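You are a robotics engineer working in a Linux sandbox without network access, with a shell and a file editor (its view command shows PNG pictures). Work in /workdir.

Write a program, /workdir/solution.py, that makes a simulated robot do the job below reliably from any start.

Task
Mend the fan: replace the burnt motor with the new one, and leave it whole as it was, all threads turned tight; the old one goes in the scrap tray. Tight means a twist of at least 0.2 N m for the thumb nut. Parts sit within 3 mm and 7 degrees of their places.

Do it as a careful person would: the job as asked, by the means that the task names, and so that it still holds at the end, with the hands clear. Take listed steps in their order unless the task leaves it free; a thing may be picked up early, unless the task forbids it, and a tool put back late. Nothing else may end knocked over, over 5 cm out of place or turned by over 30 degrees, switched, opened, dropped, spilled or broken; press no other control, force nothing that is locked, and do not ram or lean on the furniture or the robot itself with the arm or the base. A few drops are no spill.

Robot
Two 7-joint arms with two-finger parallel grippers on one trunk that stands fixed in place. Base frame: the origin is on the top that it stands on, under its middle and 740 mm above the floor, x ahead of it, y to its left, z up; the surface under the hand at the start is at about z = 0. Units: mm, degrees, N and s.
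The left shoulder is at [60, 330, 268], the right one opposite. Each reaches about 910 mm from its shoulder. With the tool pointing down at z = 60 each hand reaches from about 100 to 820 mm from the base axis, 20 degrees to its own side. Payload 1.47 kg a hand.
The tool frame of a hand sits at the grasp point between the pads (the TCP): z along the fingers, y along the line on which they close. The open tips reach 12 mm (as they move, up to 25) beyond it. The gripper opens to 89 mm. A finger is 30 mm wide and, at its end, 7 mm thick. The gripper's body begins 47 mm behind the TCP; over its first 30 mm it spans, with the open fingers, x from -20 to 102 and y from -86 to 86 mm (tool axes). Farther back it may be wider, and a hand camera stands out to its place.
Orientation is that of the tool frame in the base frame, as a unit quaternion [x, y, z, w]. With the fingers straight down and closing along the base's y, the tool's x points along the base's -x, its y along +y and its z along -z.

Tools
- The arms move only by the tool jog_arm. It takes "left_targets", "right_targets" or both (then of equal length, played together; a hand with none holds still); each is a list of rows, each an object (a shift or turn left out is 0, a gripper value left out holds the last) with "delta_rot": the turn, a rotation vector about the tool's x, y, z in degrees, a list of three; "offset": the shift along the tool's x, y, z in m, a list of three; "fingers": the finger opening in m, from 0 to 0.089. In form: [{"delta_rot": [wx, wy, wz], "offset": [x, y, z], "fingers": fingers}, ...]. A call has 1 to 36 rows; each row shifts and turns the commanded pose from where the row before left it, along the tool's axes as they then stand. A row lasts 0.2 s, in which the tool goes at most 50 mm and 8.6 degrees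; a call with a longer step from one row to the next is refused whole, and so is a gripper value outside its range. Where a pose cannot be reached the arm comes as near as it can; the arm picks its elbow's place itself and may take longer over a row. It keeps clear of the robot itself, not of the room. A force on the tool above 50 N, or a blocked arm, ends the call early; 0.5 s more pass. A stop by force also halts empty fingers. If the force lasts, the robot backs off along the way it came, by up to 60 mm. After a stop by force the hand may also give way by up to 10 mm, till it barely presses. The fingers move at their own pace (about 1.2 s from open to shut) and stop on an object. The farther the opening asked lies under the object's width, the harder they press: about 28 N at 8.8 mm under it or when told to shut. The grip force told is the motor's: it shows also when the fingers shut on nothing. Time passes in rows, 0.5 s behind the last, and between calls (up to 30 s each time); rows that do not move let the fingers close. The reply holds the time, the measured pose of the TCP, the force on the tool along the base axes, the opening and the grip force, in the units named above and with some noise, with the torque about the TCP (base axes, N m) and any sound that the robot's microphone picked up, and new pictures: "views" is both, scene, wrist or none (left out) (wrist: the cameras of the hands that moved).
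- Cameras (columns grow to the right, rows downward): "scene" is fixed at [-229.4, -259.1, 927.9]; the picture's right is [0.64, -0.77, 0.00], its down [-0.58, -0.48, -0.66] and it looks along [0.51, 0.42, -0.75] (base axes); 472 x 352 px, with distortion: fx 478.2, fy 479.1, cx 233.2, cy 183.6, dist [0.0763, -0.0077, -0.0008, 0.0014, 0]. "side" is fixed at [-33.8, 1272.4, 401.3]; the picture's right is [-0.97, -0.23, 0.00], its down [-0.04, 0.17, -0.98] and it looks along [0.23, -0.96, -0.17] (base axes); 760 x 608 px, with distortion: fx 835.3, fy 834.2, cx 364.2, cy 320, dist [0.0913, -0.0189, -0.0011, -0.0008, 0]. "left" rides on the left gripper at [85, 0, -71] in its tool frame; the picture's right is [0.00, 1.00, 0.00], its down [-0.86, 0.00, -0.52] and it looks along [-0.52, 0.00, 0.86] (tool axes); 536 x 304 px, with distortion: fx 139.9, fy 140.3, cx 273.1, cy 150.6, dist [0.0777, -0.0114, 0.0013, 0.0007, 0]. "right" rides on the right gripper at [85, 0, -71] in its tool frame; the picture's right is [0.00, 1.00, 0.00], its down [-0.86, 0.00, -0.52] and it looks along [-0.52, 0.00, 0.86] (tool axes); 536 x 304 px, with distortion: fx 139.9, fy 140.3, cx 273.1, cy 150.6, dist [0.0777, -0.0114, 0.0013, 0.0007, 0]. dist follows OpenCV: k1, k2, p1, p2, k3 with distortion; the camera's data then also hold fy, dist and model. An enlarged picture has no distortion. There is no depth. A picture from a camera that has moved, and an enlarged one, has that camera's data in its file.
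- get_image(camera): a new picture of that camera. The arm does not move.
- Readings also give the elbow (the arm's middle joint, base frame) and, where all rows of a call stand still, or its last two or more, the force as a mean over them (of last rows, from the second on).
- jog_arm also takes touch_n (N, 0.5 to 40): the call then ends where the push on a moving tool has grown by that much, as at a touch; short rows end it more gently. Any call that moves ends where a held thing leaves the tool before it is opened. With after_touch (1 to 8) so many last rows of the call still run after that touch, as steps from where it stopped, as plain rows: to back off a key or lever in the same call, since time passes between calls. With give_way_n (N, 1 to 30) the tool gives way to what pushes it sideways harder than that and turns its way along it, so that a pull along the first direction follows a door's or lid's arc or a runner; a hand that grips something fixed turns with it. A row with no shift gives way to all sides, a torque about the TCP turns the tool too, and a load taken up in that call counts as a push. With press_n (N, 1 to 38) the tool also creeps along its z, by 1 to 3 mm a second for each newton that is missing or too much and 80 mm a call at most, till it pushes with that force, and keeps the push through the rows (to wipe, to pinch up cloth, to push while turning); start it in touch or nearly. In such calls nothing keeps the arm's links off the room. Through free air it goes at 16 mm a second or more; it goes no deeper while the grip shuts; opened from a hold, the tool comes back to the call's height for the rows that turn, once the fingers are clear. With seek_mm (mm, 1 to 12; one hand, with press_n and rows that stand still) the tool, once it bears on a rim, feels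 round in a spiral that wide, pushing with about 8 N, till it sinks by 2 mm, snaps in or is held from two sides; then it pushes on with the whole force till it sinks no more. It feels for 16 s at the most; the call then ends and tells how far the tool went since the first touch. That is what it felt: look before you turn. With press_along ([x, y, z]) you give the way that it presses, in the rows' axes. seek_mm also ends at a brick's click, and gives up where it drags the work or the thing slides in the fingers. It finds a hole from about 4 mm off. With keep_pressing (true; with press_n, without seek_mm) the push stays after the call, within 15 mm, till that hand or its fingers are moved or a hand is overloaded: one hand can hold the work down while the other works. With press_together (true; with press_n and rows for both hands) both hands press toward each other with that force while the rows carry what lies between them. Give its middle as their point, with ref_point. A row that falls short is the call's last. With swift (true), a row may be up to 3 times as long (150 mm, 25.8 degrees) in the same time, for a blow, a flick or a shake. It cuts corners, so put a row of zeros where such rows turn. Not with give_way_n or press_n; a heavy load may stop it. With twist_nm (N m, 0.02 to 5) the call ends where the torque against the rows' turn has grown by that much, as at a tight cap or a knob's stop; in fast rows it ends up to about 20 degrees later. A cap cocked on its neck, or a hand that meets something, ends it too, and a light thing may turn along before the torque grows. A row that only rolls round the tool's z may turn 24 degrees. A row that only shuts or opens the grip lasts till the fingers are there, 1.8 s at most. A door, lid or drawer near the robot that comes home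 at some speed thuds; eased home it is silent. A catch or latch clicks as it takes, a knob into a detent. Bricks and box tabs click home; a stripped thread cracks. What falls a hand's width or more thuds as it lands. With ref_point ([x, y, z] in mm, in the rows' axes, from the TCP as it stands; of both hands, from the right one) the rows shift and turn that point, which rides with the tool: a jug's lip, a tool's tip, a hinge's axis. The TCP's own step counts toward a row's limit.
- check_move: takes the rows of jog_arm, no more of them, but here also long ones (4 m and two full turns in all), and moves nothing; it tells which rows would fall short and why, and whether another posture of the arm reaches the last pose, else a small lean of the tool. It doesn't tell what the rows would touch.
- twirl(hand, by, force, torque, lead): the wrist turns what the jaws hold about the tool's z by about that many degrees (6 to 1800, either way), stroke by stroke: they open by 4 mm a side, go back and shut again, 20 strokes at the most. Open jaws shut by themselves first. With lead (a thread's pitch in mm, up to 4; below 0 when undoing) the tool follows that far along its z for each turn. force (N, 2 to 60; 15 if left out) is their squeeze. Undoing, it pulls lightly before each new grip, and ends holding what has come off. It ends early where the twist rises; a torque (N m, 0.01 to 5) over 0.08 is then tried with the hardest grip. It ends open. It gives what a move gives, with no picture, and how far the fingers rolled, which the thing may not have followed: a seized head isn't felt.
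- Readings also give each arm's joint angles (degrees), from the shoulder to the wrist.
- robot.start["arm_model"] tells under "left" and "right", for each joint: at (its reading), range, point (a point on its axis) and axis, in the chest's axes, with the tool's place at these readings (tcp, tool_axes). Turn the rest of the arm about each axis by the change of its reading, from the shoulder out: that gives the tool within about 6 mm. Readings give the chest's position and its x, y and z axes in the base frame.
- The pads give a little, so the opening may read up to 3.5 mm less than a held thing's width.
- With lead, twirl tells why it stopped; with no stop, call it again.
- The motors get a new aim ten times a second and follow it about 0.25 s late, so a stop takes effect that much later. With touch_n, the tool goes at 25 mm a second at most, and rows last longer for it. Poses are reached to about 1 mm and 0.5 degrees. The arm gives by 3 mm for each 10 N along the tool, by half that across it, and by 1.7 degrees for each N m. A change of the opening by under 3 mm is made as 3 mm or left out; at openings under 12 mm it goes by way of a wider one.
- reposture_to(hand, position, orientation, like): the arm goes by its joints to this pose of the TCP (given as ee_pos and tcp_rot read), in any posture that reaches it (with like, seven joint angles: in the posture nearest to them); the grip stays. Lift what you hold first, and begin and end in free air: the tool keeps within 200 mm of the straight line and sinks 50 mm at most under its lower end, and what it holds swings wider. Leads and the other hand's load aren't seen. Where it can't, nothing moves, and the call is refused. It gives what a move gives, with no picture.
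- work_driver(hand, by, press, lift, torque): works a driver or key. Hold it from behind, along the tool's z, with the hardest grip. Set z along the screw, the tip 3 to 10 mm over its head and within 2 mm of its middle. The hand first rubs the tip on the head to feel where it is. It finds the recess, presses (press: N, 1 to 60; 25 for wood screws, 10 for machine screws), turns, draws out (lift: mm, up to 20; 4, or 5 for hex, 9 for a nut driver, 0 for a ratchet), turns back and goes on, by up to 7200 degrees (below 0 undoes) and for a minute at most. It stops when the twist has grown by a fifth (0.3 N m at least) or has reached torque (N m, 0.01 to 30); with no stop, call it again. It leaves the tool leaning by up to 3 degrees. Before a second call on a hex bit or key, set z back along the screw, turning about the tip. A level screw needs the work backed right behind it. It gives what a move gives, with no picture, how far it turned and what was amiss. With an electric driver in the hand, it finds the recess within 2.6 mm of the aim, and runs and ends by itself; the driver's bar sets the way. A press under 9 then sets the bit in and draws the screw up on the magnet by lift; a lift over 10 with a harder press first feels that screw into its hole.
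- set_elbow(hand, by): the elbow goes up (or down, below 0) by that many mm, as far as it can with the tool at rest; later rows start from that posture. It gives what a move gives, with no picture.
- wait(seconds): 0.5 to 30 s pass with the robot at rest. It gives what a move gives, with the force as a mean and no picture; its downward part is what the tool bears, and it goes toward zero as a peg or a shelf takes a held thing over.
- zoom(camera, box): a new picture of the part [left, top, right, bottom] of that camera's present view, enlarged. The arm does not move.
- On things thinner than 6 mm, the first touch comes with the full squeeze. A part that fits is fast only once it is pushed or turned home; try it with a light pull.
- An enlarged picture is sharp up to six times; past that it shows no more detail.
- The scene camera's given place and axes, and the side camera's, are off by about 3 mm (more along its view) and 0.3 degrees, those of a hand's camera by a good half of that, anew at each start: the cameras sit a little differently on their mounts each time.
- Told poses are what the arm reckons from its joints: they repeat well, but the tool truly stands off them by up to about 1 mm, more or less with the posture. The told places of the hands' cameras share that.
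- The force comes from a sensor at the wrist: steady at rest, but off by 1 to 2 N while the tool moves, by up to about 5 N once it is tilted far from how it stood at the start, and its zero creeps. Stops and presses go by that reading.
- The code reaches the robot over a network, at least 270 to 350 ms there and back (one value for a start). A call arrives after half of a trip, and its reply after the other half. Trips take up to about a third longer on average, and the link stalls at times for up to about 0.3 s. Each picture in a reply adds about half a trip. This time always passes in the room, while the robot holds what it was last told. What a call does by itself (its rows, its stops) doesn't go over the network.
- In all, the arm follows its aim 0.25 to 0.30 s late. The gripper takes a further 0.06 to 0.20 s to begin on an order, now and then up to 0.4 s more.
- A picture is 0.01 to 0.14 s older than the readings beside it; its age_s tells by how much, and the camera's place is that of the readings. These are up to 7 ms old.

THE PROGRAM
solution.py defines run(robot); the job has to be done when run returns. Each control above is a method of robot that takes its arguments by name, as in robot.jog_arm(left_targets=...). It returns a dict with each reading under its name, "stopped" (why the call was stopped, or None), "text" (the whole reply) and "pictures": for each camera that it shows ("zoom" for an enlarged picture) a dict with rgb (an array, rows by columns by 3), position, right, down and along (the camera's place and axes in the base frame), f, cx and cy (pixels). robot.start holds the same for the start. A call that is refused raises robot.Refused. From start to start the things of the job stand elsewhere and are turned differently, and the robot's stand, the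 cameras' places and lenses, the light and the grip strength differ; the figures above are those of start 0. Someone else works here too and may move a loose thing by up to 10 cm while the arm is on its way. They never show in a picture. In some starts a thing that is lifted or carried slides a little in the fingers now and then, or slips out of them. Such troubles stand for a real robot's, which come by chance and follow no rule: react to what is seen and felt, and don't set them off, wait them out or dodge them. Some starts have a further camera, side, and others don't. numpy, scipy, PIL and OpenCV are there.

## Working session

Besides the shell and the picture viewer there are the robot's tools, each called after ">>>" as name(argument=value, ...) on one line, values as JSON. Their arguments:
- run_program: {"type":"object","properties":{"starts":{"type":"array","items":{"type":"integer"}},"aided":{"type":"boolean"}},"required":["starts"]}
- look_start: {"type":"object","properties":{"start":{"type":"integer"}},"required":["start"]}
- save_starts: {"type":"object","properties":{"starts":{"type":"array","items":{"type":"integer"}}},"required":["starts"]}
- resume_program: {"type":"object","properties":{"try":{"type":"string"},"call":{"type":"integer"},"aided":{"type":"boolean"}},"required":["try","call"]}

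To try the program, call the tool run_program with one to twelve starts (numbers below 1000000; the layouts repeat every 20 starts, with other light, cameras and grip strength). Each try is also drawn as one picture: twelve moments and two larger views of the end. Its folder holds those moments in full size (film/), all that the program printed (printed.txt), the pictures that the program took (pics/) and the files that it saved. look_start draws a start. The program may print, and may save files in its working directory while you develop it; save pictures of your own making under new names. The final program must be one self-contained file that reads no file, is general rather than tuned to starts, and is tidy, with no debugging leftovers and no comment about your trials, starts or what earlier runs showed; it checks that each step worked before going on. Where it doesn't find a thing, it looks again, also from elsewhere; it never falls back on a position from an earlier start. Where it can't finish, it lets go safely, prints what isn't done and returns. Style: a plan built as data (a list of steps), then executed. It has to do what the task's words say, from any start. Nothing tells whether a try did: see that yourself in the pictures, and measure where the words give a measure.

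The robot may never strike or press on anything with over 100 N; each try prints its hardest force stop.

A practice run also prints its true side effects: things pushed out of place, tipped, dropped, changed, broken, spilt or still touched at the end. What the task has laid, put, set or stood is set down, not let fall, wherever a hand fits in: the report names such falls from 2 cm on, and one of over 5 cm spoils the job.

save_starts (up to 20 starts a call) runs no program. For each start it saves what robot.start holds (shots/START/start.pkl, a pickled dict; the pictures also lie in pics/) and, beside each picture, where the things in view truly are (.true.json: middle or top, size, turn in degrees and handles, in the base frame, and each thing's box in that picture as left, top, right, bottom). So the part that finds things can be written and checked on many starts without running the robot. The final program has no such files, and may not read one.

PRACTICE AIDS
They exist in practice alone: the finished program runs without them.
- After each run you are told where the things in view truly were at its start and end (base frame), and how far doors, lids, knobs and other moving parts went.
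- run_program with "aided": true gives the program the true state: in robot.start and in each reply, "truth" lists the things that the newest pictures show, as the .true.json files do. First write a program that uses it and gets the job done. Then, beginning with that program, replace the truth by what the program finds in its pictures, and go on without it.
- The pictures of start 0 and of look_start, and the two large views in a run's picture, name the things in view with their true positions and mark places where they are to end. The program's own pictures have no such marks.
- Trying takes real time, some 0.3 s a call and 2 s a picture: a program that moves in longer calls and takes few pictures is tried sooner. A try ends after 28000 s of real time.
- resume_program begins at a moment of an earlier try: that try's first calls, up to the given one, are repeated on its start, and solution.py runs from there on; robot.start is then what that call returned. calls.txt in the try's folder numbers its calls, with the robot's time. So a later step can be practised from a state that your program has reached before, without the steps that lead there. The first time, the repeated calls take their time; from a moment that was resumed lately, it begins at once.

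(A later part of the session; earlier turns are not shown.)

```bash
cd /workdir && ls && wc -l src/*.py dev/*.py && cat build.sh && cat src/a_geometry.py src/b_shapes.py
```

```text
build.sh
dev
last.sh
lg.sh
mont.py
pics
runs
shots
solution.py
src
start0
   199 src/a_geometry.py
   171 src/b_shapes.py
   240 src/c_vision.py
   250 src/d_arm.py
   226 src/e_room.py
   759 src/f_job.py
    19 dev/at.py
    32 dev/base.py
    26 dev/d1.py
    20 dev/d2.py
    24 dev/d3.py
    90 dev/dims.py
    92 dev/dry.py
    22 dev/e1.py
    33 dev/e10.py
    37 dev/e11.py
    17 dev/e12.py
    33 dev/e13.py
    17 dev/e2.py
    15 dev/e3.py
    13 dev/e4.py
    17 dev/e5.py
    25 dev/e6.py
     5 dev/e7.py
    22 dev/e8.py
    19 dev/e9.py
    77 dev/harness.py
    17 dev/hold0.py
    59 dev/kin0.py
   143 dev/lib0.py
     1 dev/model16.py
    26 dev/ortho.py
    28 dev/p1.py
    37 dev/pm.py
    23 dev/refit.py
    25 dev/sk.py
    28 dev/sk2.py
    15 dev/slips.py
     3 dev/sub.py
     8 dev/t1.py
    13 dev/t10.py
    10 dev/t11.py
    17 dev/t2.py
    12 dev/t20.py
    13 dev/t3.py
    12 dev/t4.py
    11 dev/t5.py
    10 dev/t6.py
     9 dev/t7.py
    18 dev/t8.py
    11 dev/t9.py
    25 dev/x1.py
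    18 dev/x2.py
    43 dev/x3.py
    29 dev/x4.py
    30 dev/x5.py
    25 dev/x6.py
    10 dev/xlib.py
  3229 total
#!/bin/bash
# usage: build.sh [final | STEPS]
cd /workdir
cat src/[a-f]_*.py > solution.py
if [ "$1" != final ]; then [ -n "$1" ] && echo "STEPS = $1" >> solution.py; cat dev/harness.py >> solution.py; fi
python -m pyflakes solution.py 2>/dev/null | head; python -c "compile(open('solution.py').read(),'s','exec')"
"""Mend the fan: take it apart, swap the burnt motor for the new one and build it up again.

Everything is found with the hand cameras, by matching simple solid models of the parts to the
pictures.  Lengths are in mm, angles in degrees and forces in N; poses are in the base frame
unless said otherwise.  The job itself is the list PLAN at the end of this file.
"""
from contextlib import suppress
from dataclasses import dataclass
from functools import lru_cache
from itertools import chain, islice, product
from operator import itemgetter

import cv2
import numpy as np
from scipy.ndimage import distance_transform_edt, maximum_filter1d
from scipy.spatial.transform import Rotation


# ------------------------------------------------------------------------------------ geometry

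def wrap(angle, period=360.0):
    return (angle + period / 2) % period - period / 2


def unit(vectors):
    return vectors / np.maximum(np.linalg.norm(vectors, axis=-1, keepdims=True), 1e-9)


def ramp(value, low, high):
    return np.clip((value - low) / (high - low), 0, 1)


def spin(*rotation_vector):
    return Rotation.from_rotvec(rotation_vector, degrees=True).as_matrix()


class Pose:
    """A place t and a turn R.  Multiplying chains two poses; calling one moves points."""

    def __init__(self, t=(0, 0, 0), R=np.eye(3)):
        self.t, self.R = np.array(t, float), R

    def __mul__(self, other):
        return Pose(self(other.t), self.R @ other.R)

    def __call__(self, points):
        return np.asarray(points, float) @ self.R.T + self.t

    @property
    def inverse(self):
        return Pose(-self.t @ self.R, self.R.T)

    @property
    def yaw(self):
        return np.degrees(np.arctan2(self.R[1, 0] - self.R[0, 1], self.R[0, 0] + self.R[1, 1]))

    @property
    def lean(self):
        return np.degrees(np.arccos(np.clip(self.R[2, 2], -1, 1)))

    @property
    def heading(self):
        """The way that the z axis leans to."""
        return np.degrees(np.arctan2(self.R[1, 2], self.R[0, 2]))

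    def shifted(self, shift):
        return Pose(self.t + shift, self.R)

    def raised(self, height):
        return self.shifted([0, 0, height])

    def at_height(self, z):
        return self.raised(z - self.t[2])

    def turn_to(self, other):
        """The rotation vector, in this pose's own axes, that turns it like the other."""
        return Rotation.from_matrix(self.R.T @ other.R).as_rotvec(degrees=True)

    def towards(self, other, share):
        return Pose(self.t + share * (other.t - self.t), self.R @ spin(*share * self.turn_to(other)))


def upright(x=0.0, y=0.0, z=0.0, yaw=0.0):
    return Pose([x, y, z], spin(0, 0, yaw))


def leaning(point, heading, lean):
    return Pose(point, spin(0, 0, heading) @ spin(0, lean, 0))


def hand_down(point, yaw, tilt=0.0):
    """A tool pose with the fingers down and the camera on the side that yaw points to.

    A positive tilt leans the hand away from the camera's side, so that the camera rises.
    """
    return Pose(point, spin(0, 0, yaw) @ np.diag([1.0, -1, -1]) @ spin(0, tilt, 0))


def circle(radius, z, x=0.0, y=0.0, count=24):
    angles = np.linspace(0, 2 * np.pi, count + 1)
    return np.stack([x + radius * np.cos(angles), y + radius * np.sin(angles), z + 0 * angles], 1)


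def rectangle(x0, x1, y0, y1, z):
    return np.array([[x0, y0, z], [x1, y0, z], [x1, y1, z], [x0, y1, z], [x0, y0, z]], float)


def along(line, spacing):
    """Evenly spread points on a line of corners, and the line's direction at each."""
    line = np.asarray(line, float)
    steps = np.diff(line, axis=0)
    run = np.r_[0, np.cumsum(np.linalg.norm(steps, axis=1))]
    count = int(run[-1] / spacing + 0.77)
    at = (np.arange(count) + 0.5) * run[-1] / max(count, 1)
    piece = np.searchsorted(run, at) - 1
    directions = unit(steps[piece])
    return line[piece] + directions * (at - run[piece])[:, None], directions


def dots(line, spacing):
    return along(line, spacing)[0]


def around(points, count):
    """The points repeated count times round the z axis."""
    return [upright(yaw=360 * k / count)(points) for k in range(count)]


class Shape:
    """A body made of upright cylinders (x, y, radius, z0, z1) and boxes (x0, x1, y0, y1, z0, z1).

    Further edges come as lines of corners, and thin rods as (line, radius).  Colours names
    points at which a picture should show a colour.  The body looks the same again after a
    turn by period about its z axis.
    """

    def __init__(self, cylinders=(), boxes=(), lines=(), rods=(), colours=None, period=360, spacing=3.0):
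        self.cylinders = np.array(cylinders, float).reshape(-1, 5)
        self.boxes = np.array(boxes, float).reshape(-1, 3, 2)
        self.colours = {name: np.vstack(points) for name, points in (colours or {}).items()}
        self.period = period
        lines, rods = list(lines), list(rods)
        for x, y, radius, z0, z1 in cylinders:
            lines += [circle(radius, z, x, y, 60) for z in (z0, z1)]
            rods.append(([[x, y, z0], [x, y, z1]], radius))
        for x0, x1, y0, y1, z0, z1 in boxes:
            lines += [rectangle(x0, x1, y0, y1, z) for z in (z0, z1)]
            lines += [[[x, y, z0], [x, y, z1]] for x in (x0, x1) for y in (y0, y1)]
        edges = [(line, 0) for line in lines] + [(line, side * radius) for line, radius in rods for side in (-1, 1)]
        samples = [(*along(line, spacing), offset) for line, offset in edges]
        self.points = np.vstack([points for points, _, _ in samples])
        self.tangents = np.vstack([tangents for _, tangents, _ in samples])
        self.offsets = np.hstack([np.full(len(points), offset) for points, _, offset in samples])
        self.low, self.high = self.points.min(0), self.points.max(0)
        self.middle = (self.low + self.high) / 2
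        self.size = np.linalg.norm(self.points - self.middle, axis=1).max()
        self.radius = np.linalg.norm(self.points[:, :2], axis=1).max()

    def lowest(self, pose):
        return pose(self.points)[:, 2].min()

    def outline(self, eye):
        """The edge points as they lie when seen from eye."""
        return self.points + self.offsets[:, None] * unit(np.cross(self.tangents, eye - self.points))

    def hides(self, points, eye, skin=0.25):
        """Which points cannot be seen from eye, because the body is in the way."""
        start, ray = points[:, None], (eye - points)[:, None] + 1e-7
        ends = (self.boxes + [skin, -skin] - start[..., None]) / ray[..., None]
        boxed = np.maximum(ends.min(-1).max(-1), 0) < np.minimum(ends.max(-1).min(-1), 1)
        ends = (self.cylinders[:, 3:] + [skin, -skin] - start[..., 2:]) / ray[..., 2:]
        off, flat = start[..., :2] - self.cylinders[:, :2], ray[..., :2]
        speed = (flat ** 2).sum(-1)
        nearest = -(off * flat).sum(-1) / speed
        half = np.sqrt(np.maximum(0, nearest ** 2 - ((off ** 2).sum(-1) - (self.cylinders[:, 2] - skin) ** 2) / speed))
        enter = np.maximum(np.maximum(nearest - half, ends.min(-1)), 0)
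        leave = np.minimum(np.minimum(nearest + half, ends.max(-1)), 1)
        return boxed.any(1) | (enter < leave).any(1)

    def distance(self, points):
        """How far each of the points is from the body."""
        at = points[..., None, :]
        outside = np.maximum(0, np.maximum(self.boxes[..., 0] - at, at - self.boxes[..., 1]))
        across = np.linalg.norm(at[..., :2] - self.cylinders[:, :2], axis=-1) - self.cylinders[:, 2]
        beyond = np.maximum(self.cylinders[:, 3] - at[..., 2], at[..., 2] - self.cylinders[:, 4])
        return np.minimum(np.linalg.norm(outside, axis=-1).min(-1, initial=np.inf),
                          np.hypot(np.maximum(across, 0), np.maximum(beyond, 0)).min(-1, initial=np.inf))


def gap(movers, obstacles, enough=25.0):
    """The least distance between two lists of (shape, pose), told only up to enough."""
    least = enough
    for pair in product(movers, obstacles):
        for (solid, place), (other, other_place) in (pair, pair[::-1]):
            if np.linalg.norm(place(solid.middle) - other_place(other.middle)) < solid.size + other.size + least:
                points = (place.inverse * other_place)(other.points)
                near = ((points > solid.low - least) & (points < solid.high + least)).all(1)
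                least = solid.distance(points[near]).min(initial=least)
    return least


# -------------------------------------------------------------------------------------- shapes
# Each shape has its origin under its axis.  The motor's coil lies towards x, in the fan too.

CORNERS = list(product((-70, 70), repeat=2))
STUDS = (-54, 54)
THREAD = 6          # mm, and as many turns, from where a nut takes to where it is tight
TIGHT = 0.2         # N m
BLADE = [(9.2, 1.8, 15.1), (24.5, 5.4, 15.1), (42.2, 12.2, 15.5), (50.9, 10.7, 15.5), (55.2, 1.5, 15.2),
         (54.4, -9.6, 8.1), (51.3, -19.5, 2.1), (44.2, -27.4, 1.4), (34.5, -27.3, 1.2), (18.8, -15.9, 1.0),
         (6.9, -6.4, 0.9)]

FRAME = Shape(
    cylinders=[(x, y, *part) for x, y in CORNERS for part in ((5.35, 6, 98), (3, 98, 105))]
    + [(0, y, *part) for y in STUDS for part in ((5.8, 6, 49), (3, 49, 65))] + [(0, 0, 13, 6, 12)],
    boxes=[(-83.8, 83.8, -83.8, 83.8, 0, 5.6)],
    colours={"solid": [dots(rectangle(-79, 79, -79, 79, 6), 20), circle(35, 6, count=6)],
             "mat": [dots(rectangle(-91, 91, -91, 91, 6), 23)]},
    period=90, spacing=4)
GUARD = Shape(
    cylinders=[(x, y, 7.35, 0, 12.1) for x, y in CORNERS] + [(0, 0, 15.9, 8.9, 24.6)],
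    rods=[(circle(radius, 10.6, count=60), 1.3) for radius in (28, 41, 54, 67)]
    + [(spoke, 2.55) for spoke in around([[12, 12, 10.6], [64, 64, 10.6]], 4)],
    colours={"solid": [circle(4, 12, x, y, 4) for x, y in CORNERS] + [circle(12, 24, count=8)],
             "mat": [circle(84, 12, count=4), circle(47, 12, count=4)] + around([[84, 56, 12], [56, 84, 12]], 4)},
    period=90, spacing=4)
WHEEL = Shape(
    cylinders=[(0, 0, 8.95, 0, 29.4)], lines=around(BLADE, 5),
    colours={"solid": around([[22, -5, 9], [40, 6, 9], [50, 0, 9], [47, -16, 9], [37, -19, 9]], 5),
             "mat": around([[42, 22, 9], [62, 0, 9], [59, -17, 9]], 5)},
    period=72, spacing=2.5)
NUT = Shape(
    cylinders=[(0, 0, 12.45, 6.4, 16.5), (0, 0, 6.5, 0, 6.4)], lines=[circle(3.3, z) for z in (0, 16.5)],
    colours={"brass": [circle(9, 16, count=10)], "mat": [circle(17, 16, count=10)]},
    period=1, spacing=1.5)
BRIDGE = Shape(
    boxes=[(-16.7, 16.7, -65.6, 65.6, 9.9, 12.5), (-16.7, -15.3, -59, 59, 0, 9.9), (15.3, 16.7, -59, 59, 0, 9.9)],
    lines=[circle(10.4, 12.5)] + [circle(3.65, 12.5, 0, y) for y in STUDS],
    colours={"solid": [dots(rectangle(-13, 13, -62, 62, 12), 13)], "mat": [dots(rectangle(-22, 22, -71, 71, 12), 15)]},
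    period=180, spacing=2.5)
GROMMET = Shape(
    cylinders=[(0, 0, 12.3, 0, 10.2), (0, 0, 9.5, 10.2, 14.8)], lines=[circle(7.5, 14.8)],
    colours={"dark": [circle(10, 10, count=10)], "mat": [circle(17, 10, count=10)]},
    period=1, spacing=1.5)
BURNT_MOTOR, NEW_MOTOR = (Shape(
    cylinders=[(0, 0, 10.7, 24.8, 30.9), (0, 0, 7, 30.9, 38.4), (0, 0, 1.96, 38.4, 81.2)],
    boxes=[(-21.5, 42, -23, 23, 8.8, 24.8), (23.9, 48.5, -15.7, 15.7, 1, 35.1)],
    colours={coil: [dots(rectangle(27, 45, -12, 12, 34), 8)], "solid": [dots(rectangle(-17, 20, -19, 19, 24), 12)],
             "mat": [dots(rectangle(-28, 58, -30, 30, 24), 15)]},
    spacing=2.5) for coil in ("dark", "blue"))
TRAY = Shape(
    boxes=[(x - 1.1, x + 1.1, -69, 69, 0, 33) for x in (-63, 63)] + [(-62, 62, -73, 73, 0, 3.5)]
    + [(-58, 58, y - 1.1, y + 1.1, 0, 33) for y in (-73.5, 73.5)],
    colours={"red": [dots(rectangle(-58, 58, -68, 68, 33), 18)], "mat": [dots(rectangle(-72, 72, -82, 82, 33), 20)]},
    period=180, spacing=6)
LEAFLET = Shape(
    boxes=[(0.575 * z - 97, 97, -212, 212, z, z + 22) for z in range(0, 264, 22)],
    colours={"solid": [dots([[-91, -205, 10], [-91, 205, 10]], 25)]
             + [[[0.575 * z - 97, y, z] for y in (-203, 203)] for z in (10, 60, 60, 120, 120)],
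             "mat": [dots([[-105, -205, 0], [-105, 205, 0]], 25)]
             + [[[0.575 * z - 97, y, z] for y in (-222, 222)] for z in (10, 60, 60, 120, 120)]},
    spacing=25)
COLUMNS = Shape(cylinders=[(60, y, *part) for y in (-330, 330) for part in ((70, 0, 40), (80, 40, 330))], spacing=20)
MAST = Shape(
    cylinders=[(0, 0, 52, 0, 70)],
    boxes=[(-40, 75, -32, 32, 65, 115)] + [(-z / 4 - 20, 45 - z / 4, -25, 25, z, z + 100) for z in range(110, 800, 100)],
    spacing=20)


@lru_cache(maxsize=None)
def gripper(opening):
    """The fingers and the gripper's body, in the tool frame."""
    tip = np.interp(opening, [0, 24, 50, 70, 89], [24, 25, 22.8, 18.5, 12.2])
    finger = [(15.5, 7, tip - 8, tip), (15.5, 13, -18, tip - 8), (8, 24, -30, -12), (8, 52, -50, -28)]
    return Shape(boxes=[(-24, 37, -51, 51, -150, -47)]
                 + [(-half, half, *sorted((side * opening / 2, side * (opening / 2 + thick))), z0, z1)
                    for half, thick, z0, z1 in finger for side in (-1, 1)], spacing=8)


WRIST = Shape(cylinders=[(0, 0, 52, -300, -150)], boxes=[(76, 108, -14, 14, -98, -63), (37, 92, -10, 10, -150, -85)],
              spacing=15)


@dataclass
class Handling:
    """A kind of grip on a part."""
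    width: float                # of the part between the fingers
    point: tuple                # (x, z) on the part, which the finger tips go to or pass by depth
    yaws: tuple = tuple(range(0, 360, 30))      # that the hand may have on the part
    tilts: tuple = (0,)
    depth: float = 0.0


@dataclass
class Grip:
    pose: Pose                  # of the part, in the tool frame
    width: float
    makeshift: bool             # only good for putting the part down somewhere better
    short: float                # by how much the fingers stay short of their place, to keep off the ground

    @property
    def opening(self):
        return self.width + 12

    @property
    def fingers(self):
        return gripper(round(self.width))

    def tool(self, place):
        """The tool's pose when the part is at this place."""
        return place * self.pose.inverse


@dataclass(eq=False)
class Thing:
    name: str
    shape: Shape
    handlings: tuple = ()       # the first is the proper one
    seat: Pose = None           # its place in the fan, in the frame's axes
    lead: float = 0.0           # how far above its seat it can first meet the fan
    place: str = "fan"          # or "table", "hand", "tray", "lost", or "astray" when it lies anyhow
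    pose: Pose = None
    tumbles: str = None         # the colour to look for, if it is small and may land any way up
    soft: bool = False          # it loses its shape in the grip
    tight: bool = False         # the fan has to be held down to get it off
    sweep: float = 0.0          # how far the hand rolls to either side, to work its thread
    turns: float = 0.0          # how far it is on its thread

    def grips(self):
        """The grips that can be had on the part as it lies now."""
        for rank, handling in enumerate(self.handlings[:1 if self.place == "fan" else None]):
            (x, z), fingers = handling.point, gripper(round(handling.width))
            for yaw, tilt in product(handling.yaws, handling.tilts):
                tool = self.pose * hand_down([x, 0, z], yaw, tilt) * Pose([0, 0, handling.depth - fingers.high[2]])
                if tool.lean > 134:
                    short = max(0, max(0, self.shape.lowest(self.pose)) + 1.8 - fingers.lowest(tool))
                    grip = Grip(tool.raised(short).inverse * self.pose, handling.width,
                                rank > 0 or self.place == "astray", short)
                    if short < handling.depth + 1 and self.rests(grip):
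                        yield grip

    def rests(self, grip):
        """The poses at the origin in which a grip can set the part down, the most upright first."""
        rests = []
        for lean in (0, 100, -100, 180) if self.tumbles else (0,):
            rest = Pose(R=spin(*lean * unit(grip.pose.R[1] * [1, 1, 0])))
            tool = grip.tool(rest)
            if -38 < np.degrees(np.arctan2(tool.R[2, 0], -tool.R[2, 2])) < 72:
                rests.append(rest.raised(max(0, -self.shape.lowest(rest), -grip.fingers.lowest(tool))))
        return rests


def list_things():
    any_way, aslant = tuple(range(-180, 180, 10)), (0, -20, 20, -35, 35)
    motor = (Handling(46, (14, 15), yaws=(0, 180), tilts=(0, -20, 20)), Handling(4, (0, 50), tilts=aslant))
    grommet = (Handling(24.8, (0, 2)), Handling(24.8, (0, 5), tilts=any_way, depth=8))
    bridge = (Handling(34, (0, 5), yaws=(-90, 90)), Handling(34, (0, 5), yaws=(-90, 90), tilts=aslant, depth=3))
    nut = (Handling(24.8, (0, 3), yaws=tuple(range(0, 360, 60))), Handling(24.8, (0, 11.5), tilts=any_way, depth=8))
    things = [
        Thing("frame", FRAME, place="table"), Thing("tray", TRAY, place="table"),
        Thing("leaflet", LEAFLET, place="table"),
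        Thing("new motor", NEW_MOTOR, motor, upright(z=6), 10, place="table"),
        Thing("burnt motor", BURNT_MOTOR, motor, upright(z=6), 10),
        Thing("grommet", GROMMET, grommet, upright(z=38), 50, tumbles="dark", soft=True),
        Thing("bridge", BRIDGE, bridge, upright(z=40), 48),
        *(Thing(name, NUT, nut, upright(0, y, 52), 14, tumbles="brass", sweep=88, turns=THREAD)
          for name, y in zip(("first nut", "second nut"), STUDS)),
        Thing("wheel", WHEEL, (Handling(18, (0, 19.5)),), upright(z=70), 19),
        Thing("guard", GUARD, (Handling(32, (0, 14)),), upright(z=98), 9, tight=True)]
    return {thing.name: thing for thing in things}
```

```bash
cd /workdir && cat src/c_vision.py src/d_arm.py
```

```text
# -------------------------------------------------------------------------------------- vision

class View:
    """A picture with its camera.  Mount corrects the camera's told place (mm) and turn (degrees)."""

    def __init__(self, picture, mount=np.zeros(6), fingers=()):
        self.told = Pose(picture["position"], np.array([picture[k] for k in ("right", "down", "along")], float).T)
        self.focal = np.array([picture["f"], picture.get("fy") or picture["f"]])
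        self.centre = np.array([picture["cx"], picture["cy"]])
        self.distortion = picture.get("dist")
        self.rgb = np.asarray(picture["rgb"], np.float32)
        self.fingers = list(fingers)
        self.remount(mount)
        smooth = cv2.GaussianBlur(np.sqrt(self.rgb + 6), (0, 0), 0.9)
        self.slopes = [cv2.Sobel(smooth, -1, 1, 0) / 8, cv2.Sobel(smooth, -1, 0, 1) / 8]
        self.grain = max(0.04, float(np.median(np.linalg.norm(self.slopes[0], axis=2))))

    def remount(self, mount):
        self.camera = self.told * Pose(mount[:3], spin(*mount[3:]))
        self.eye = self.camera.t

    def project(self, points):
        local = self.camera.inverse(points)
        depth = np.maximum(local[..., 2], 1.0)
        x, y = local[..., 0] / depth, local[..., 1] / depth
        if self.distortion is not None:
            k1, k2, p1, p2 = self.distortion[:4]
            r2 = np.minimum(x * x + y * y, 5.0)
            gain = 1 + k1 * r2 + k2 * r2 * r2
            x, y = (x * gain + 2 * p1 * x * y + p2 * (r2 + 2 * x * x),
                    y * gain + 2 * p2 * x * y + p1 * (r2 + 2 * y * y))
        return np.stack([x, y], -1) * self.focal + self.centre

    def shows(self, pixels):
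        return ((pixels > 2) & (pixels < np.array(self.rgb.shape[1::-1]) - 3)).all(-1)

    @staticmethod
    def sample(image, pixels, outside=0.0):
        return cv2.remap(image, pixels.astype(np.float32), None, cv2.INTER_LINEAR, borderValue=outside)

    @lru_cache(maxsize=12)
    def colour(self, name):
        """How surely each pixel has the named colour, from 0 to 1; shadows hardly change it."""
        r, g, b = np.log(cv2.GaussianBlur(self.rgb, (0, 0), 0.8) + 8).transpose(2, 0, 1)
        mat = ramp(2 * g - r - b, 0.12, 0.22) * ramp(g - r, 0.0, 0.08)
        if name == "dark":
            return (1 - mat) * ramp(np.percentile(g, 70) - g, 0.5, 0.9).astype(np.float32)
        return {"mat": mat,
                "blue": ramp(b - r, 0.2, 0.45) * ramp(b - g, 0.06, 0.2),
                "red": ramp(r - g, 0.6, 1.0),
                "brass": ramp(np.minimum(r, g) - b, 0.2, 0.45) * ramp(g - r, -0.6, -0.4)}[name]

    def edges(self, shape, pose, others=()):
        """The visible edge points of a shape, their pixels, their normals in the picture, and
        by how many pixels each edge moves along its normal for a mm along each base axis."""
        points, tangents = pose(shape.outline(pose.inverse(self.eye))), shape.tangents @ pose.R.T
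        pixels = self.project(points)
        seen = self.shows(pixels)
        for body, place in [(shape, pose), *others, *self.fingers]:
            seen[seen] = ~body.hides(place.inverse(points[seen]), place.inverse(self.eye))
        points, pixels = points[seen], pixels[seen]
        normals = unit(self.project(points + 0.1 * tangents[seen]) - pixels)[:, ::-1] * [1, -1]
        gains = [((self.project(points + 0.1 * axis) - pixels) * normals).sum(1) * 10 for axis in np.eye(3)]
        return points, pixels, normals, np.stack(gains, 1)

    def profiles(self, pixels, normals, reach):
        """The strength, from 0 to 1, of edges with these normals, up to reach pixels to each side."""
        if not len(pixels):
            return np.zeros((0, 2 * reach + 1))
        track = pixels[:, None] + np.arange(-reach, reach + 1)[:, None] * normals[:, None]
        by_x, by_y = (self.sample(slope, track) for slope in self.slopes)
        nx, ny = normals[:, 0, None, None], normals[:, 1, None, None]
        strength = np.linalg.norm(by_x * nx + by_y * ny, axis=2) - 0.5 * np.linalg.norm(by_y * nx - by_x * ny, axis=2)
        strength = np.maximum(0, strength - self.grain)
        return strength / (strength + 0.25 + 2 * self.grain)

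    def nearest_edges(self, pixels, normals, reach=4):
        """How far along its normal the likeliest edge lies from each pixel, and its weight."""
        profiles = self.profiles(pixels, normals, reach + 1)
        before, here, after = profiles[:, :-2], profiles[:, 1:-1], profiles[:, 2:]
        offsets = np.arange(-reach, reach + 1) + (after - before) / np.maximum(4 * here - 2 * (before + after), 1e-6)
        weights = np.where((here > before) & (here >= after), here ** 2 / (1 + (offsets / (reach / 3)) ** 2) ** 2, 0)
        best = np.arange(len(pixels)), weights.argmax(1)
        return np.clip(offsets[best], -reach, reach), weights[best]

    def hits(self, shape, pose, others, changes):
        """For each of many small changes of a pose, the strength that the picture has at each visible edge."""
        points, pixels, normals, gains = self.edges(shape, pose, others)
        if not len(points):
            return np.zeros((len(changes), 0))
        shifts = changes @ leverage(points, gains, pose(shape.middle)).T
        reach = int(min(np.abs(shifts).max(), 90)) + 1
        profiles = maximum_filter1d(self.profiles(pixels, normals, reach), 1 + 2 * int(shifts.std() / 6), axis=1)
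        return profiles[np.arange(len(points)), np.clip(np.rint(shifts).astype(int), -reach, reach) + reach]


def moved(pose, change, pivot):
    """The pose shifted by change[:3] and turned about pivot by change[3:], both in base axes."""
    turn = spin(*change[3:])
    return Pose(pivot + change[:3] + turn @ (pose.t - pivot), turn @ pose.R)


def leverage(points, gains, pivot):
    """Pixels of edge movement for each mm of shift and each degree of turn about pivot."""
    return np.hstack([gains, np.radians(np.cross(points - pivot, gains))])


def matches(views, shape, pose, others, reach=4):
    """For each visible edge point in the views: its leverage, and the offset and weight of the picture's edge."""
    found = []
    for view in views:
        points, pixels, normals, gains = view.edges(shape, pose, others)
        found.append((leverage(points, gains, pose(shape.middle)), *view.nearest_edges(pixels, normals, reach)))
    return [np.concatenate(column) for column in zip(*found)]


def fit(views, shape, guess, play, others=(), axes=np.eye(3)):
    """Lay a shape on the edges in some views.  Play is how far it may shift along and turn about the
    given axes from the guess.  Returns its pose and the share of its visible edges that agree."""
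    pose, pivot = guess, guess(shape.middle)
    scale = np.kron(np.eye(2), axes) * play
    trials = np.random.default_rng(0).uniform(-1, 1, (2500, 6))
    trials[0] = state = np.zeros(6)
    for spread in (1, 0.5, 0.2):
        hits = np.hstack([view.hits(shape, pose, others, spread * trials @ scale.T) for view in views])
        if hits.shape[1] < 12:
            return guess, 0.0
        scores = hits.mean(1) * (1 - 0.04 * ((state + spread * trials) ** 2)[:, np.nonzero(play)[0]].mean(1))
        state = state + spread * trials[scores.argmax()]
        pose = moved(guess, scale @ state, pivot)
    for reach in (6, 5, 4, 4, 3, 3):
        rows, offsets, weights = matches(views, shape, pose, others, reach)
        rows = rows @ scale
        weighted = rows.T * weights * 60 / max(len(rows), 60)
        state = state + np.linalg.solve(weighted @ rows + np.eye(6), weighted @ offsets - state)
        pose = moved(guess, scale @ state, pivot)
    agreed = agreement(views, shape, pose, others)
    return pose, agreed.sum() / max(len(agreed), 20)


def agreement(views, shape, pose, others):
    """For each visible edge point of a shape, how surely the picture has an edge there, from 0 to 1."""
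    return ramp(matches(views, shape, pose, others)[2], 0.02, 0.1)


def likeness(view, shape, pose):
    """How well a picture has the colours of a shape that stands on the bare mat, from 0 to 1."""
    score = 1.0
    for name, points in shape.colours.items():
        found = view.sample(view.colour("mat" if name == "solid" else name), view.project(pose(points))[None]).mean()
        score *= 1 - found if name == "solid" else found
    return float(score)


def calibrate(views, shape, pose):
    """Work out a hand camera's mount from views of one thing that stands on the table.
    Returns the mount and the thing's pose."""
    doubt = np.array([2, 2, 2, 0.2, 0.2, 0.2, 50, 50, 0.3, 0.05, 0.05, 20])
    starts = [fit([view], shape, pose, [5, 5, 0, 0, 0, 2])[0] for view in views]
    state = np.zeros(12)
    for round_ in range(10):
        normal, pull = np.eye(12), -state
        place = moved(pose, (doubt * state)[6:], pose.t)
        for view, start in zip(views, starts):
            matched = start if round_ == 0 else place
            points, pixels, normals, gains = view.edges(shape, matched)
            offsets, weights = view.nearest_edges(pixels, normals)
            offsets = offsets + ((points - place(matched.inverse(points))) * gains).sum(1)
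            by_camera = -leverage(points, gains, view.eye) @ np.kron(np.eye(2), view.camera.R)
            rows = np.hstack([by_camera, leverage(points, gains, pose.t)]) * doubt
            weighted = rows.T * weights * 100 / max(len(points), 100)
            normal, pull = normal + weighted @ rows, pull + weighted @ offsets
        state = state + np.linalg.solve(normal, pull)
        for view in views:
            view.remount((doubt * state)[:6])
    return (doubt * state)[:6], moved(pose, (doubt * state)[6:], pose.t)


class Chart:
    """The colours that some views show, laid out on a grid over the table at any height."""

    def __init__(self, views, low, high, cell):
        self.views, self.low, self.cell, self.layers = views, np.array(low, float), cell, {}
        axes = [np.arange(a, b, cell) for a, b in zip(low, high)]
        self.grid = np.stack(np.meshgrid(*axes, indexing="ij"), -1)

    def layer(self, name, z):
        """Bare mat counts where any view shows it, behind or under a cell; 'solid' is where
        none shows it behind.  Unseen cells are 0."""
        if (name, z) not in self.layers:
            points = np.dstack([self.grid, np.full(self.grid.shape[:2], z)])
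            colour = "mat" if name == "solid" else name
            found = np.max([v.sample(v.colour(colour), v.project(points), -1.0) for v in self.views], 0)
            found = np.where(found < 0, 0, 1 - found if name == "solid" else found)
            self.layers[name, z] = np.maximum(found, self.layer(name, 0)) if name == "mat" and z else found
        return self.layers[name, z]

    def lookup(self, layer, points):
        cells = np.clip(np.rint((points[:, :2] - self.low) / self.cell).astype(int), 0, np.array(layer.shape) - 1)
        return layer[tuple(cells.T)]

    def search(self, shape, z=0.0, count=3):
        """The likeliest poses of a shape that stands upright at height z, as (score, pose)."""
        margin = int(max(np.abs(p[:, :2]).max() for p in shape.colours.values()) * 1.5 / self.cell) + 1
        rows, columns = self.grid.shape[:2]
        padded = {(name, h): np.pad(self.layer(name, z + h), margin)
                  for name, points in shape.colours.items() for h in set(points[:, 2])}
        best, best_yaw = np.zeros((2, rows, columns))
        for yaw in np.arange(0, shape.period, max(3.0, np.degrees(1.5 * self.cell / shape.radius))):
            score = 1.0
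            for name, points in shape.colours.items():
                cells = margin + np.rint(upright(yaw=yaw)(points)[:, :2] / self.cell).astype(int)
                score = score * sum(padded[name, h][i:i + rows, j:j + columns]
                                    for (i, j), h in zip(cells, points[:, 2])) / len(points)
            best_yaw[score > best] = yaw
            best = np.maximum(best, score)
        best, found = cv2.GaussianBlur(best, (0, 0), 1.0), []
        for _ in range(count):
            cell = np.unravel_index(best.argmax(), best.shape)
            found.append((float(best[cell]), upright(*self.grid[cell], z, best_yaw[cell])))
            best[np.linalg.norm(self.grid - self.grid[cell], axis=2) < shape.radius] = 0
        return found

    def patches(self, name, count=12):
        """The likeliest middles of small things of some colour, at any height, as (score, point)."""
        heights, scores, found = np.arange(6, 110, 6), [], []
        for z in heights:
            points = np.dstack([self.grid, np.full(self.grid.shape[:2], z)])
            layers = [view.sample(view.colour(name), view.project(points)) for view in self.views]
            layers = [np.subtract(*(cv2.GaussianBlur(layer, (0, 0), blur / self.cell) for blur in (5, 16)))
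                      for layer in layers]
            scores.append(np.sort(layers, 0)[-2:].mean(0) - z / 2000)
        best, best_height = np.max(scores, 0), heights[np.argmax(scores, 0)]
        for _ in range(count):
            cell = np.unravel_index(best.argmax(), best.shape)
            found.append((float(best[cell]), np.r_[self.grid[cell], best_height[cell]]))
            best[np.linalg.norm(self.grid - self.grid[cell], axis=2) < 18] = 0
        return found


# ---------------------------------------------------------------------------------------- arms

class Trouble(Exception):
    """A step did not go as planned."""


class Refused(Trouble):
    """The robot would not make a move."""


class Slipped(Trouble):
    """The part has left the fingers."""


class Moved(Trouble):
    """A thing is no longer where it was seen."""


class Link:
    """The robot and its latest readings."""

    def __init__(self, robot):
        self.robot, self.readings = robot, dict(robot.start)

    def call(self, control, **arguments):
        try:
            reply = getattr(self.robot, control)(**arguments)
        except self.robot.Refused as refusal:
            raise Refused(str(refusal)) from refusal
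        self.readings.update(reply)
        return reply


class Arm:
    GIVE = np.array([0.15, 0.15, 0.3])      # mm for each newton, along the tool's axes
    RADII = np.array([56] * 14 + [25, 35])  # of the balls of the skeleton
    HAND = np.arange(16) > 10               # which of those make up the hand

    def __init__(self, link, side):
        start = link.robot.start
        self.link, self.side, self.outward = link, side, 1 if side == "left" else -1
        model, chest = start["arm_model"][side], Pose(start["chest position"], np.array(start["chest axes"]).T)
        self.zero, self.limits = np.array(model["at"]), np.array(model["range"])
        self.pivots, self.axes = chest(model["point"]), unit(np.array(model["axis"]) @ chest.R.T)
        self.tool = chest * Pose(model["tcp"], np.array(model["tool_axes"]).T)
        self.shoulder = self.pivots[0]
        self.lens = View(start["pictures"][side], fingers=[(gripper(round(self.opening)), self.pose)])
        self.lens_tool = self.pose
        self.mount = np.zeros(6)
        self.aim = self.pose
        self.load = self.grip = None        # the thing held, and how
        self.station = None                 # the joints and the pose in which it waits, while it does
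        self.way_back = []                  # while it holds the fan down: the poses by which it came

    def read(self, name):
        return np.array(self.link.readings[f"{self.side}_{name}"], float)

    @property
    def pose(self):
        return Pose(self.read("ee_pos"), Rotation.from_quat(self.read("tcp_rot")).as_matrix())

    @property
    def joints(self):
        return self.read("joint angles")

    @property
    def force(self):
        return self.read("contact_force")

    @property
    def twist(self):
        """The torque in N m with which the hand turns a thing clockwise, seen from above."""
        return self.read("ft_torque")[2]

    @property
    def opening(self):
        return float(self.read("grip_width"))

    @property
    def holds(self):
        return 0.3 * self.grip.width < self.opening < self.grip.width + 4 and self.read("gripper_force") > 3

    def bodies(self, pose):
        """The hand, with what it carries, as (shape, pose) for a pose of the tool."""
        hand = [(gripper(round(self.opening)), pose), (WRIST, pose)]
        return hand + ([(self.load.shape, pose * self.grip.pose)] if self.load else [])

    # Kinematics: each of these works on many postures at once.

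    def forward(self, joints):
        """The joints' places and axes, and the tool's place and turn."""
        R, t = np.tile(np.eye(3), (len(joints), 1, 1)), np.zeros((len(joints), 3))
        places, axes = [], []
        for pivot, axis, angles in zip(self.pivots, self.axes, (joints - self.zero).T):
            places.append(R @ pivot + t)
            axes.append(R @ axis)
            turn = Rotation.from_rotvec(axes[-1] * angles[:, None], degrees=True).as_matrix()
            R, t = turn @ R, np.einsum("nij,nj->ni", turn, t - places[-1]) + places[-1]
        return np.stack(places, 1), np.stack(axes, 1), R @ self.tool.t + t, R @ self.tool.R

    def solve(self, joints, goal, free=np.ones(7)):
        """Bring the tool to goal by the least joint movement; also tells which postures get there."""
        for _ in range(20):
            places, axes, t, R = self.forward(joints)
            error = np.hstack([goal.t - t, 250 * Rotation.from_matrix(goal.R @ R.transpose(0, 2, 1)).as_rotvec()])
            reached = np.linalg.norm(error, axis=1) < 1.5
            if reached.all():
                break
            J = np.concatenate([np.cross(axes, t[:, None] - places), 250 * axes], 2) * free[:, None]
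            step = (J @ np.linalg.solve(J.transpose(0, 2, 1) @ J + 100 * np.eye(6), error[..., None]))[..., 0]
            joints = joints + np.degrees(step / np.maximum(1, np.abs(step).max(1, keepdims=True) / 0.35))
        return joints, reached

    def postures(self, goal):
        """Postures that reach goal, with the elbow swung to either side."""
        rolls = (0,) if goal.lean > 165 else (-70, 0, 70)
        joints = np.array([[0, -20, swing, 130, roll, 60, 0.0] for roll in rolls for swing in range(-75, 76, 15)])
        _, axes, t, _ = self.forward(joints)
        bearings = [np.arctan2(p[..., 1] - self.shoulder[1], p[..., 0] - self.shoulder[0]) for p in (goal.t, t)]
        joints[:, 0] = np.degrees(bearings[0] - bearings[1]) * axes[:, 0, 2]
        _, axes, _, R = self.forward(joints)
        roll = R.transpose(0, 2, 1) @ goal.R
        joints[:, 6] = (np.degrees(np.arctan2(roll[:, 1, 0] - roll[:, 0, 1], roll[:, 0, 0] + roll[:, 1, 1]))
                        * (axes[:, 6] * R[:, :, 2]).sum(1))
        joints, reached = self.solve(joints, goal, free=np.array([1, 1, 0, 1, 1, 1, 1]))
        return wrap(joints[reached] - self.limits.mean(1)) + self.limits.mean(1)

    def tool_poses(self, joints):
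        return [Pose(t, R) for t, R in zip(*self.forward(joints)[2:])]

    def skeleton(self, joints):
        """The middles of balls that cover the arm, from the shoulder out to the fingers."""
        places, axes, t, R = self.forward(joints)
        shoulder, elbow, wrist = places[:, 1], places[:, 3], places[:, 5]
        upper, back, out = places[:, 2] - shoulder, self.outward * axes[:, 4], self.outward * axes
        return np.stack([shoulder + share * upper - bulge * out[:, 1] for share, bulge in ((0, 0), (0, 78), (0.3, 60), (0.6, 10))]
                        + [elbow, elbow + 70 * out[:, 3], wrist + 255 * back + 35 * out[:, 3], wrist + 170 * back]
                        + [wrist + 85 * back + 25 * out[:, 5], wrist + 45 * out[:, 5], wrist]
                        + [t + R @ [x, 0, z] for x, z in ((0, -260), (0, -170), (0, -80), (92, -80), (0, 0))], 1)

    # Moves

    def command(self, control, **arguments):
        """A call that moves this arm; checks afterwards that the load is still there."""
        self.station = None
        reply = self.link.call(control, **arguments)
        if reply["stopped"]:
            self.aim = self.pose
        if self.load and not self.holds:
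            self.link.call("jog_arm", **{f"{self.side}_targets": [{}] * 4})     # the fingers may yet get a hold
        if self.load and not self.holds:
            thing, self.load = self.load, None
            thing.place, thing.pose = "lost", self.pose * self.grip.pose
            raise Slipped(f"the {thing.name} slipped out of the fingers")
        return reply

    def jog(self, rows, **options):
        return self.command("jog_arm", **{f"{self.side}_targets": rows}, **options)

    def rows(self, goal, step, turn=8.0):
        """The rows that lead to goal.  They are rounded as the robot takes them, so each one
        makes up for what the ones before it left out."""
        count = int(max(np.linalg.norm(goal.t - self.aim.t) / step, np.linalg.norm(self.aim.turn_to(goal)) / turn)) + 1
        rows, at = [], self.aim
        for k in range(count):
            ahead = self.aim.towards(goal, (k + 1) / count)
            shift, roll = at.inverse(ahead.t).round(1), at.turn_to(ahead).round(1)
            rows.append({"offset": (shift / 1000).round(4).tolist(), "delta_rot": roll.tolist()})
            at = at * Pose(shift, spin(*roll))
        return rows, at

    def move(self, goal, step=40.0, turn=8.0, touch=None, twist=None):
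        """Go in a straight line.  With touch or twist, stop at that force or torque, and tell
        whether it was felt."""
        start, (rows, self.aim) = self.aim, self.rows(goal, step, turn)
        limit = {"touch_n": touch} if touch else {"twist_nm": twist} if twist else {}
        for first in range(0, len(rows), 36):
            stopped = self.jog(rows[first:first + 36], **limit)["stopped"]
            if stopped and (not limit or any(word in stopped for word in ("blocked", "its limit", "left the tool"))):
                raise Trouble(f"the {self.side} arm was stopped: {stopped}")
            if stopped:
                whole, done = (np.r_[pose.t - start.t, start.turn_to(pose)] for pose in (goal, self.pose))
                self.aim = start.towards(goal, done @ whole / (whole @ whole))
                return True
        return False

    def settle(self, goal):
        """Go to a pose in free air and correct what is left."""
        self.move(goal)
        for _ in range(2):
            if np.linalg.norm(self.pose.t - goal.t) < 1.3 and np.linalg.norm(self.pose.turn_to(goal)) < 0.8:
                return
            self.aim = self.pose
            self.move(goal)
        if np.linalg.norm(self.pose.t - goal.t) > 3:
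            raise Trouble(f"the {self.side} hand did not get to its place")

    def can_move(self, goal):
        rows = self.rows(goal, 30)[0][:36]
        return "fall short" not in self.link.call("check_move", **{f"{self.side}_targets": rows})["text"]

    def swing(self, goal, joints):
        """Go to a pose by the joints."""
        self.aim, start = goal, self.aim
        try:
            stopped = self.command("reposture_to", hand=self.side, position=goal.t.tolist(), like=joints.tolist(),
                                   orientation=Rotation.from_matrix(goal.R).as_quat().tolist())["stopped"]
        except Refused:
            self.aim = start
            raise
        if stopped:
            raise Trouble(f"the {self.side} arm was stopped: {stopped}")

    def set_fingers(self, opening):
        if abs(opening - self.opening) > 2:
            self.jog([{"fingers": opening / 1000}, {}])

    def push(self, force, rounds=5, until=None):
        """Bear on what the hand touches till the force on the tool is this one (base axes).
        Ends early, and says so, when the sound named by until is heard."""
        for _ in range(rounds):
            missing = force - self.force
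            if np.linalg.norm(missing) < 1 + 0.05 * np.linalg.norm(force):
                break
            self.move(self.aim.shifted(-self.aim.R @ (0.9 * self.GIVE * (missing @ self.aim.R))), step=2.5)
            if until and until in self.link.readings["text"]:
                return True
        return False

    def seek(self):
        """Press the load down lightly and feel round for the place where it sinks in."""
        self.jog([{}, {}], press_n=8, seek_mm=4, press_along=(-self.pose.R[2]).tolist())
        self.aim = self.pose.shifted(-self.pose.R @ (self.GIVE * (self.force @ self.pose.R)))

    def look(self, points=None, margin=0.0):
        """A picture from this hand, enlarged to the points and margin mm round them."""
        if points is None:
            picture = self.link.call("get_image", camera=self.side)["pictures"][self.side]
        else:
            points = np.vstack([points + [x, y, 0] for x, y in product((-margin, margin), repeat=2)])
            pixels = self.lens.project((self.lens_tool * self.pose.inverse)(points))
            full = np.array(self.lens.rgb.shape[1::-1])
            low, high = np.clip(pixels.min(0), 0, full), np.clip(pixels.max(0), 0, full)
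            size = np.clip(high - low, full / 6, full)
            low = np.clip((low + high - size) / 2, 0, full - size)
            box = [int(edge) for edge in (*low, *(low + size))]
            picture = self.link.call("zoom", camera=self.side, box=box)["pictures"]["zoom"]
        return View(picture, self.mount, [(gripper(round(self.opening)), self.pose)])
```

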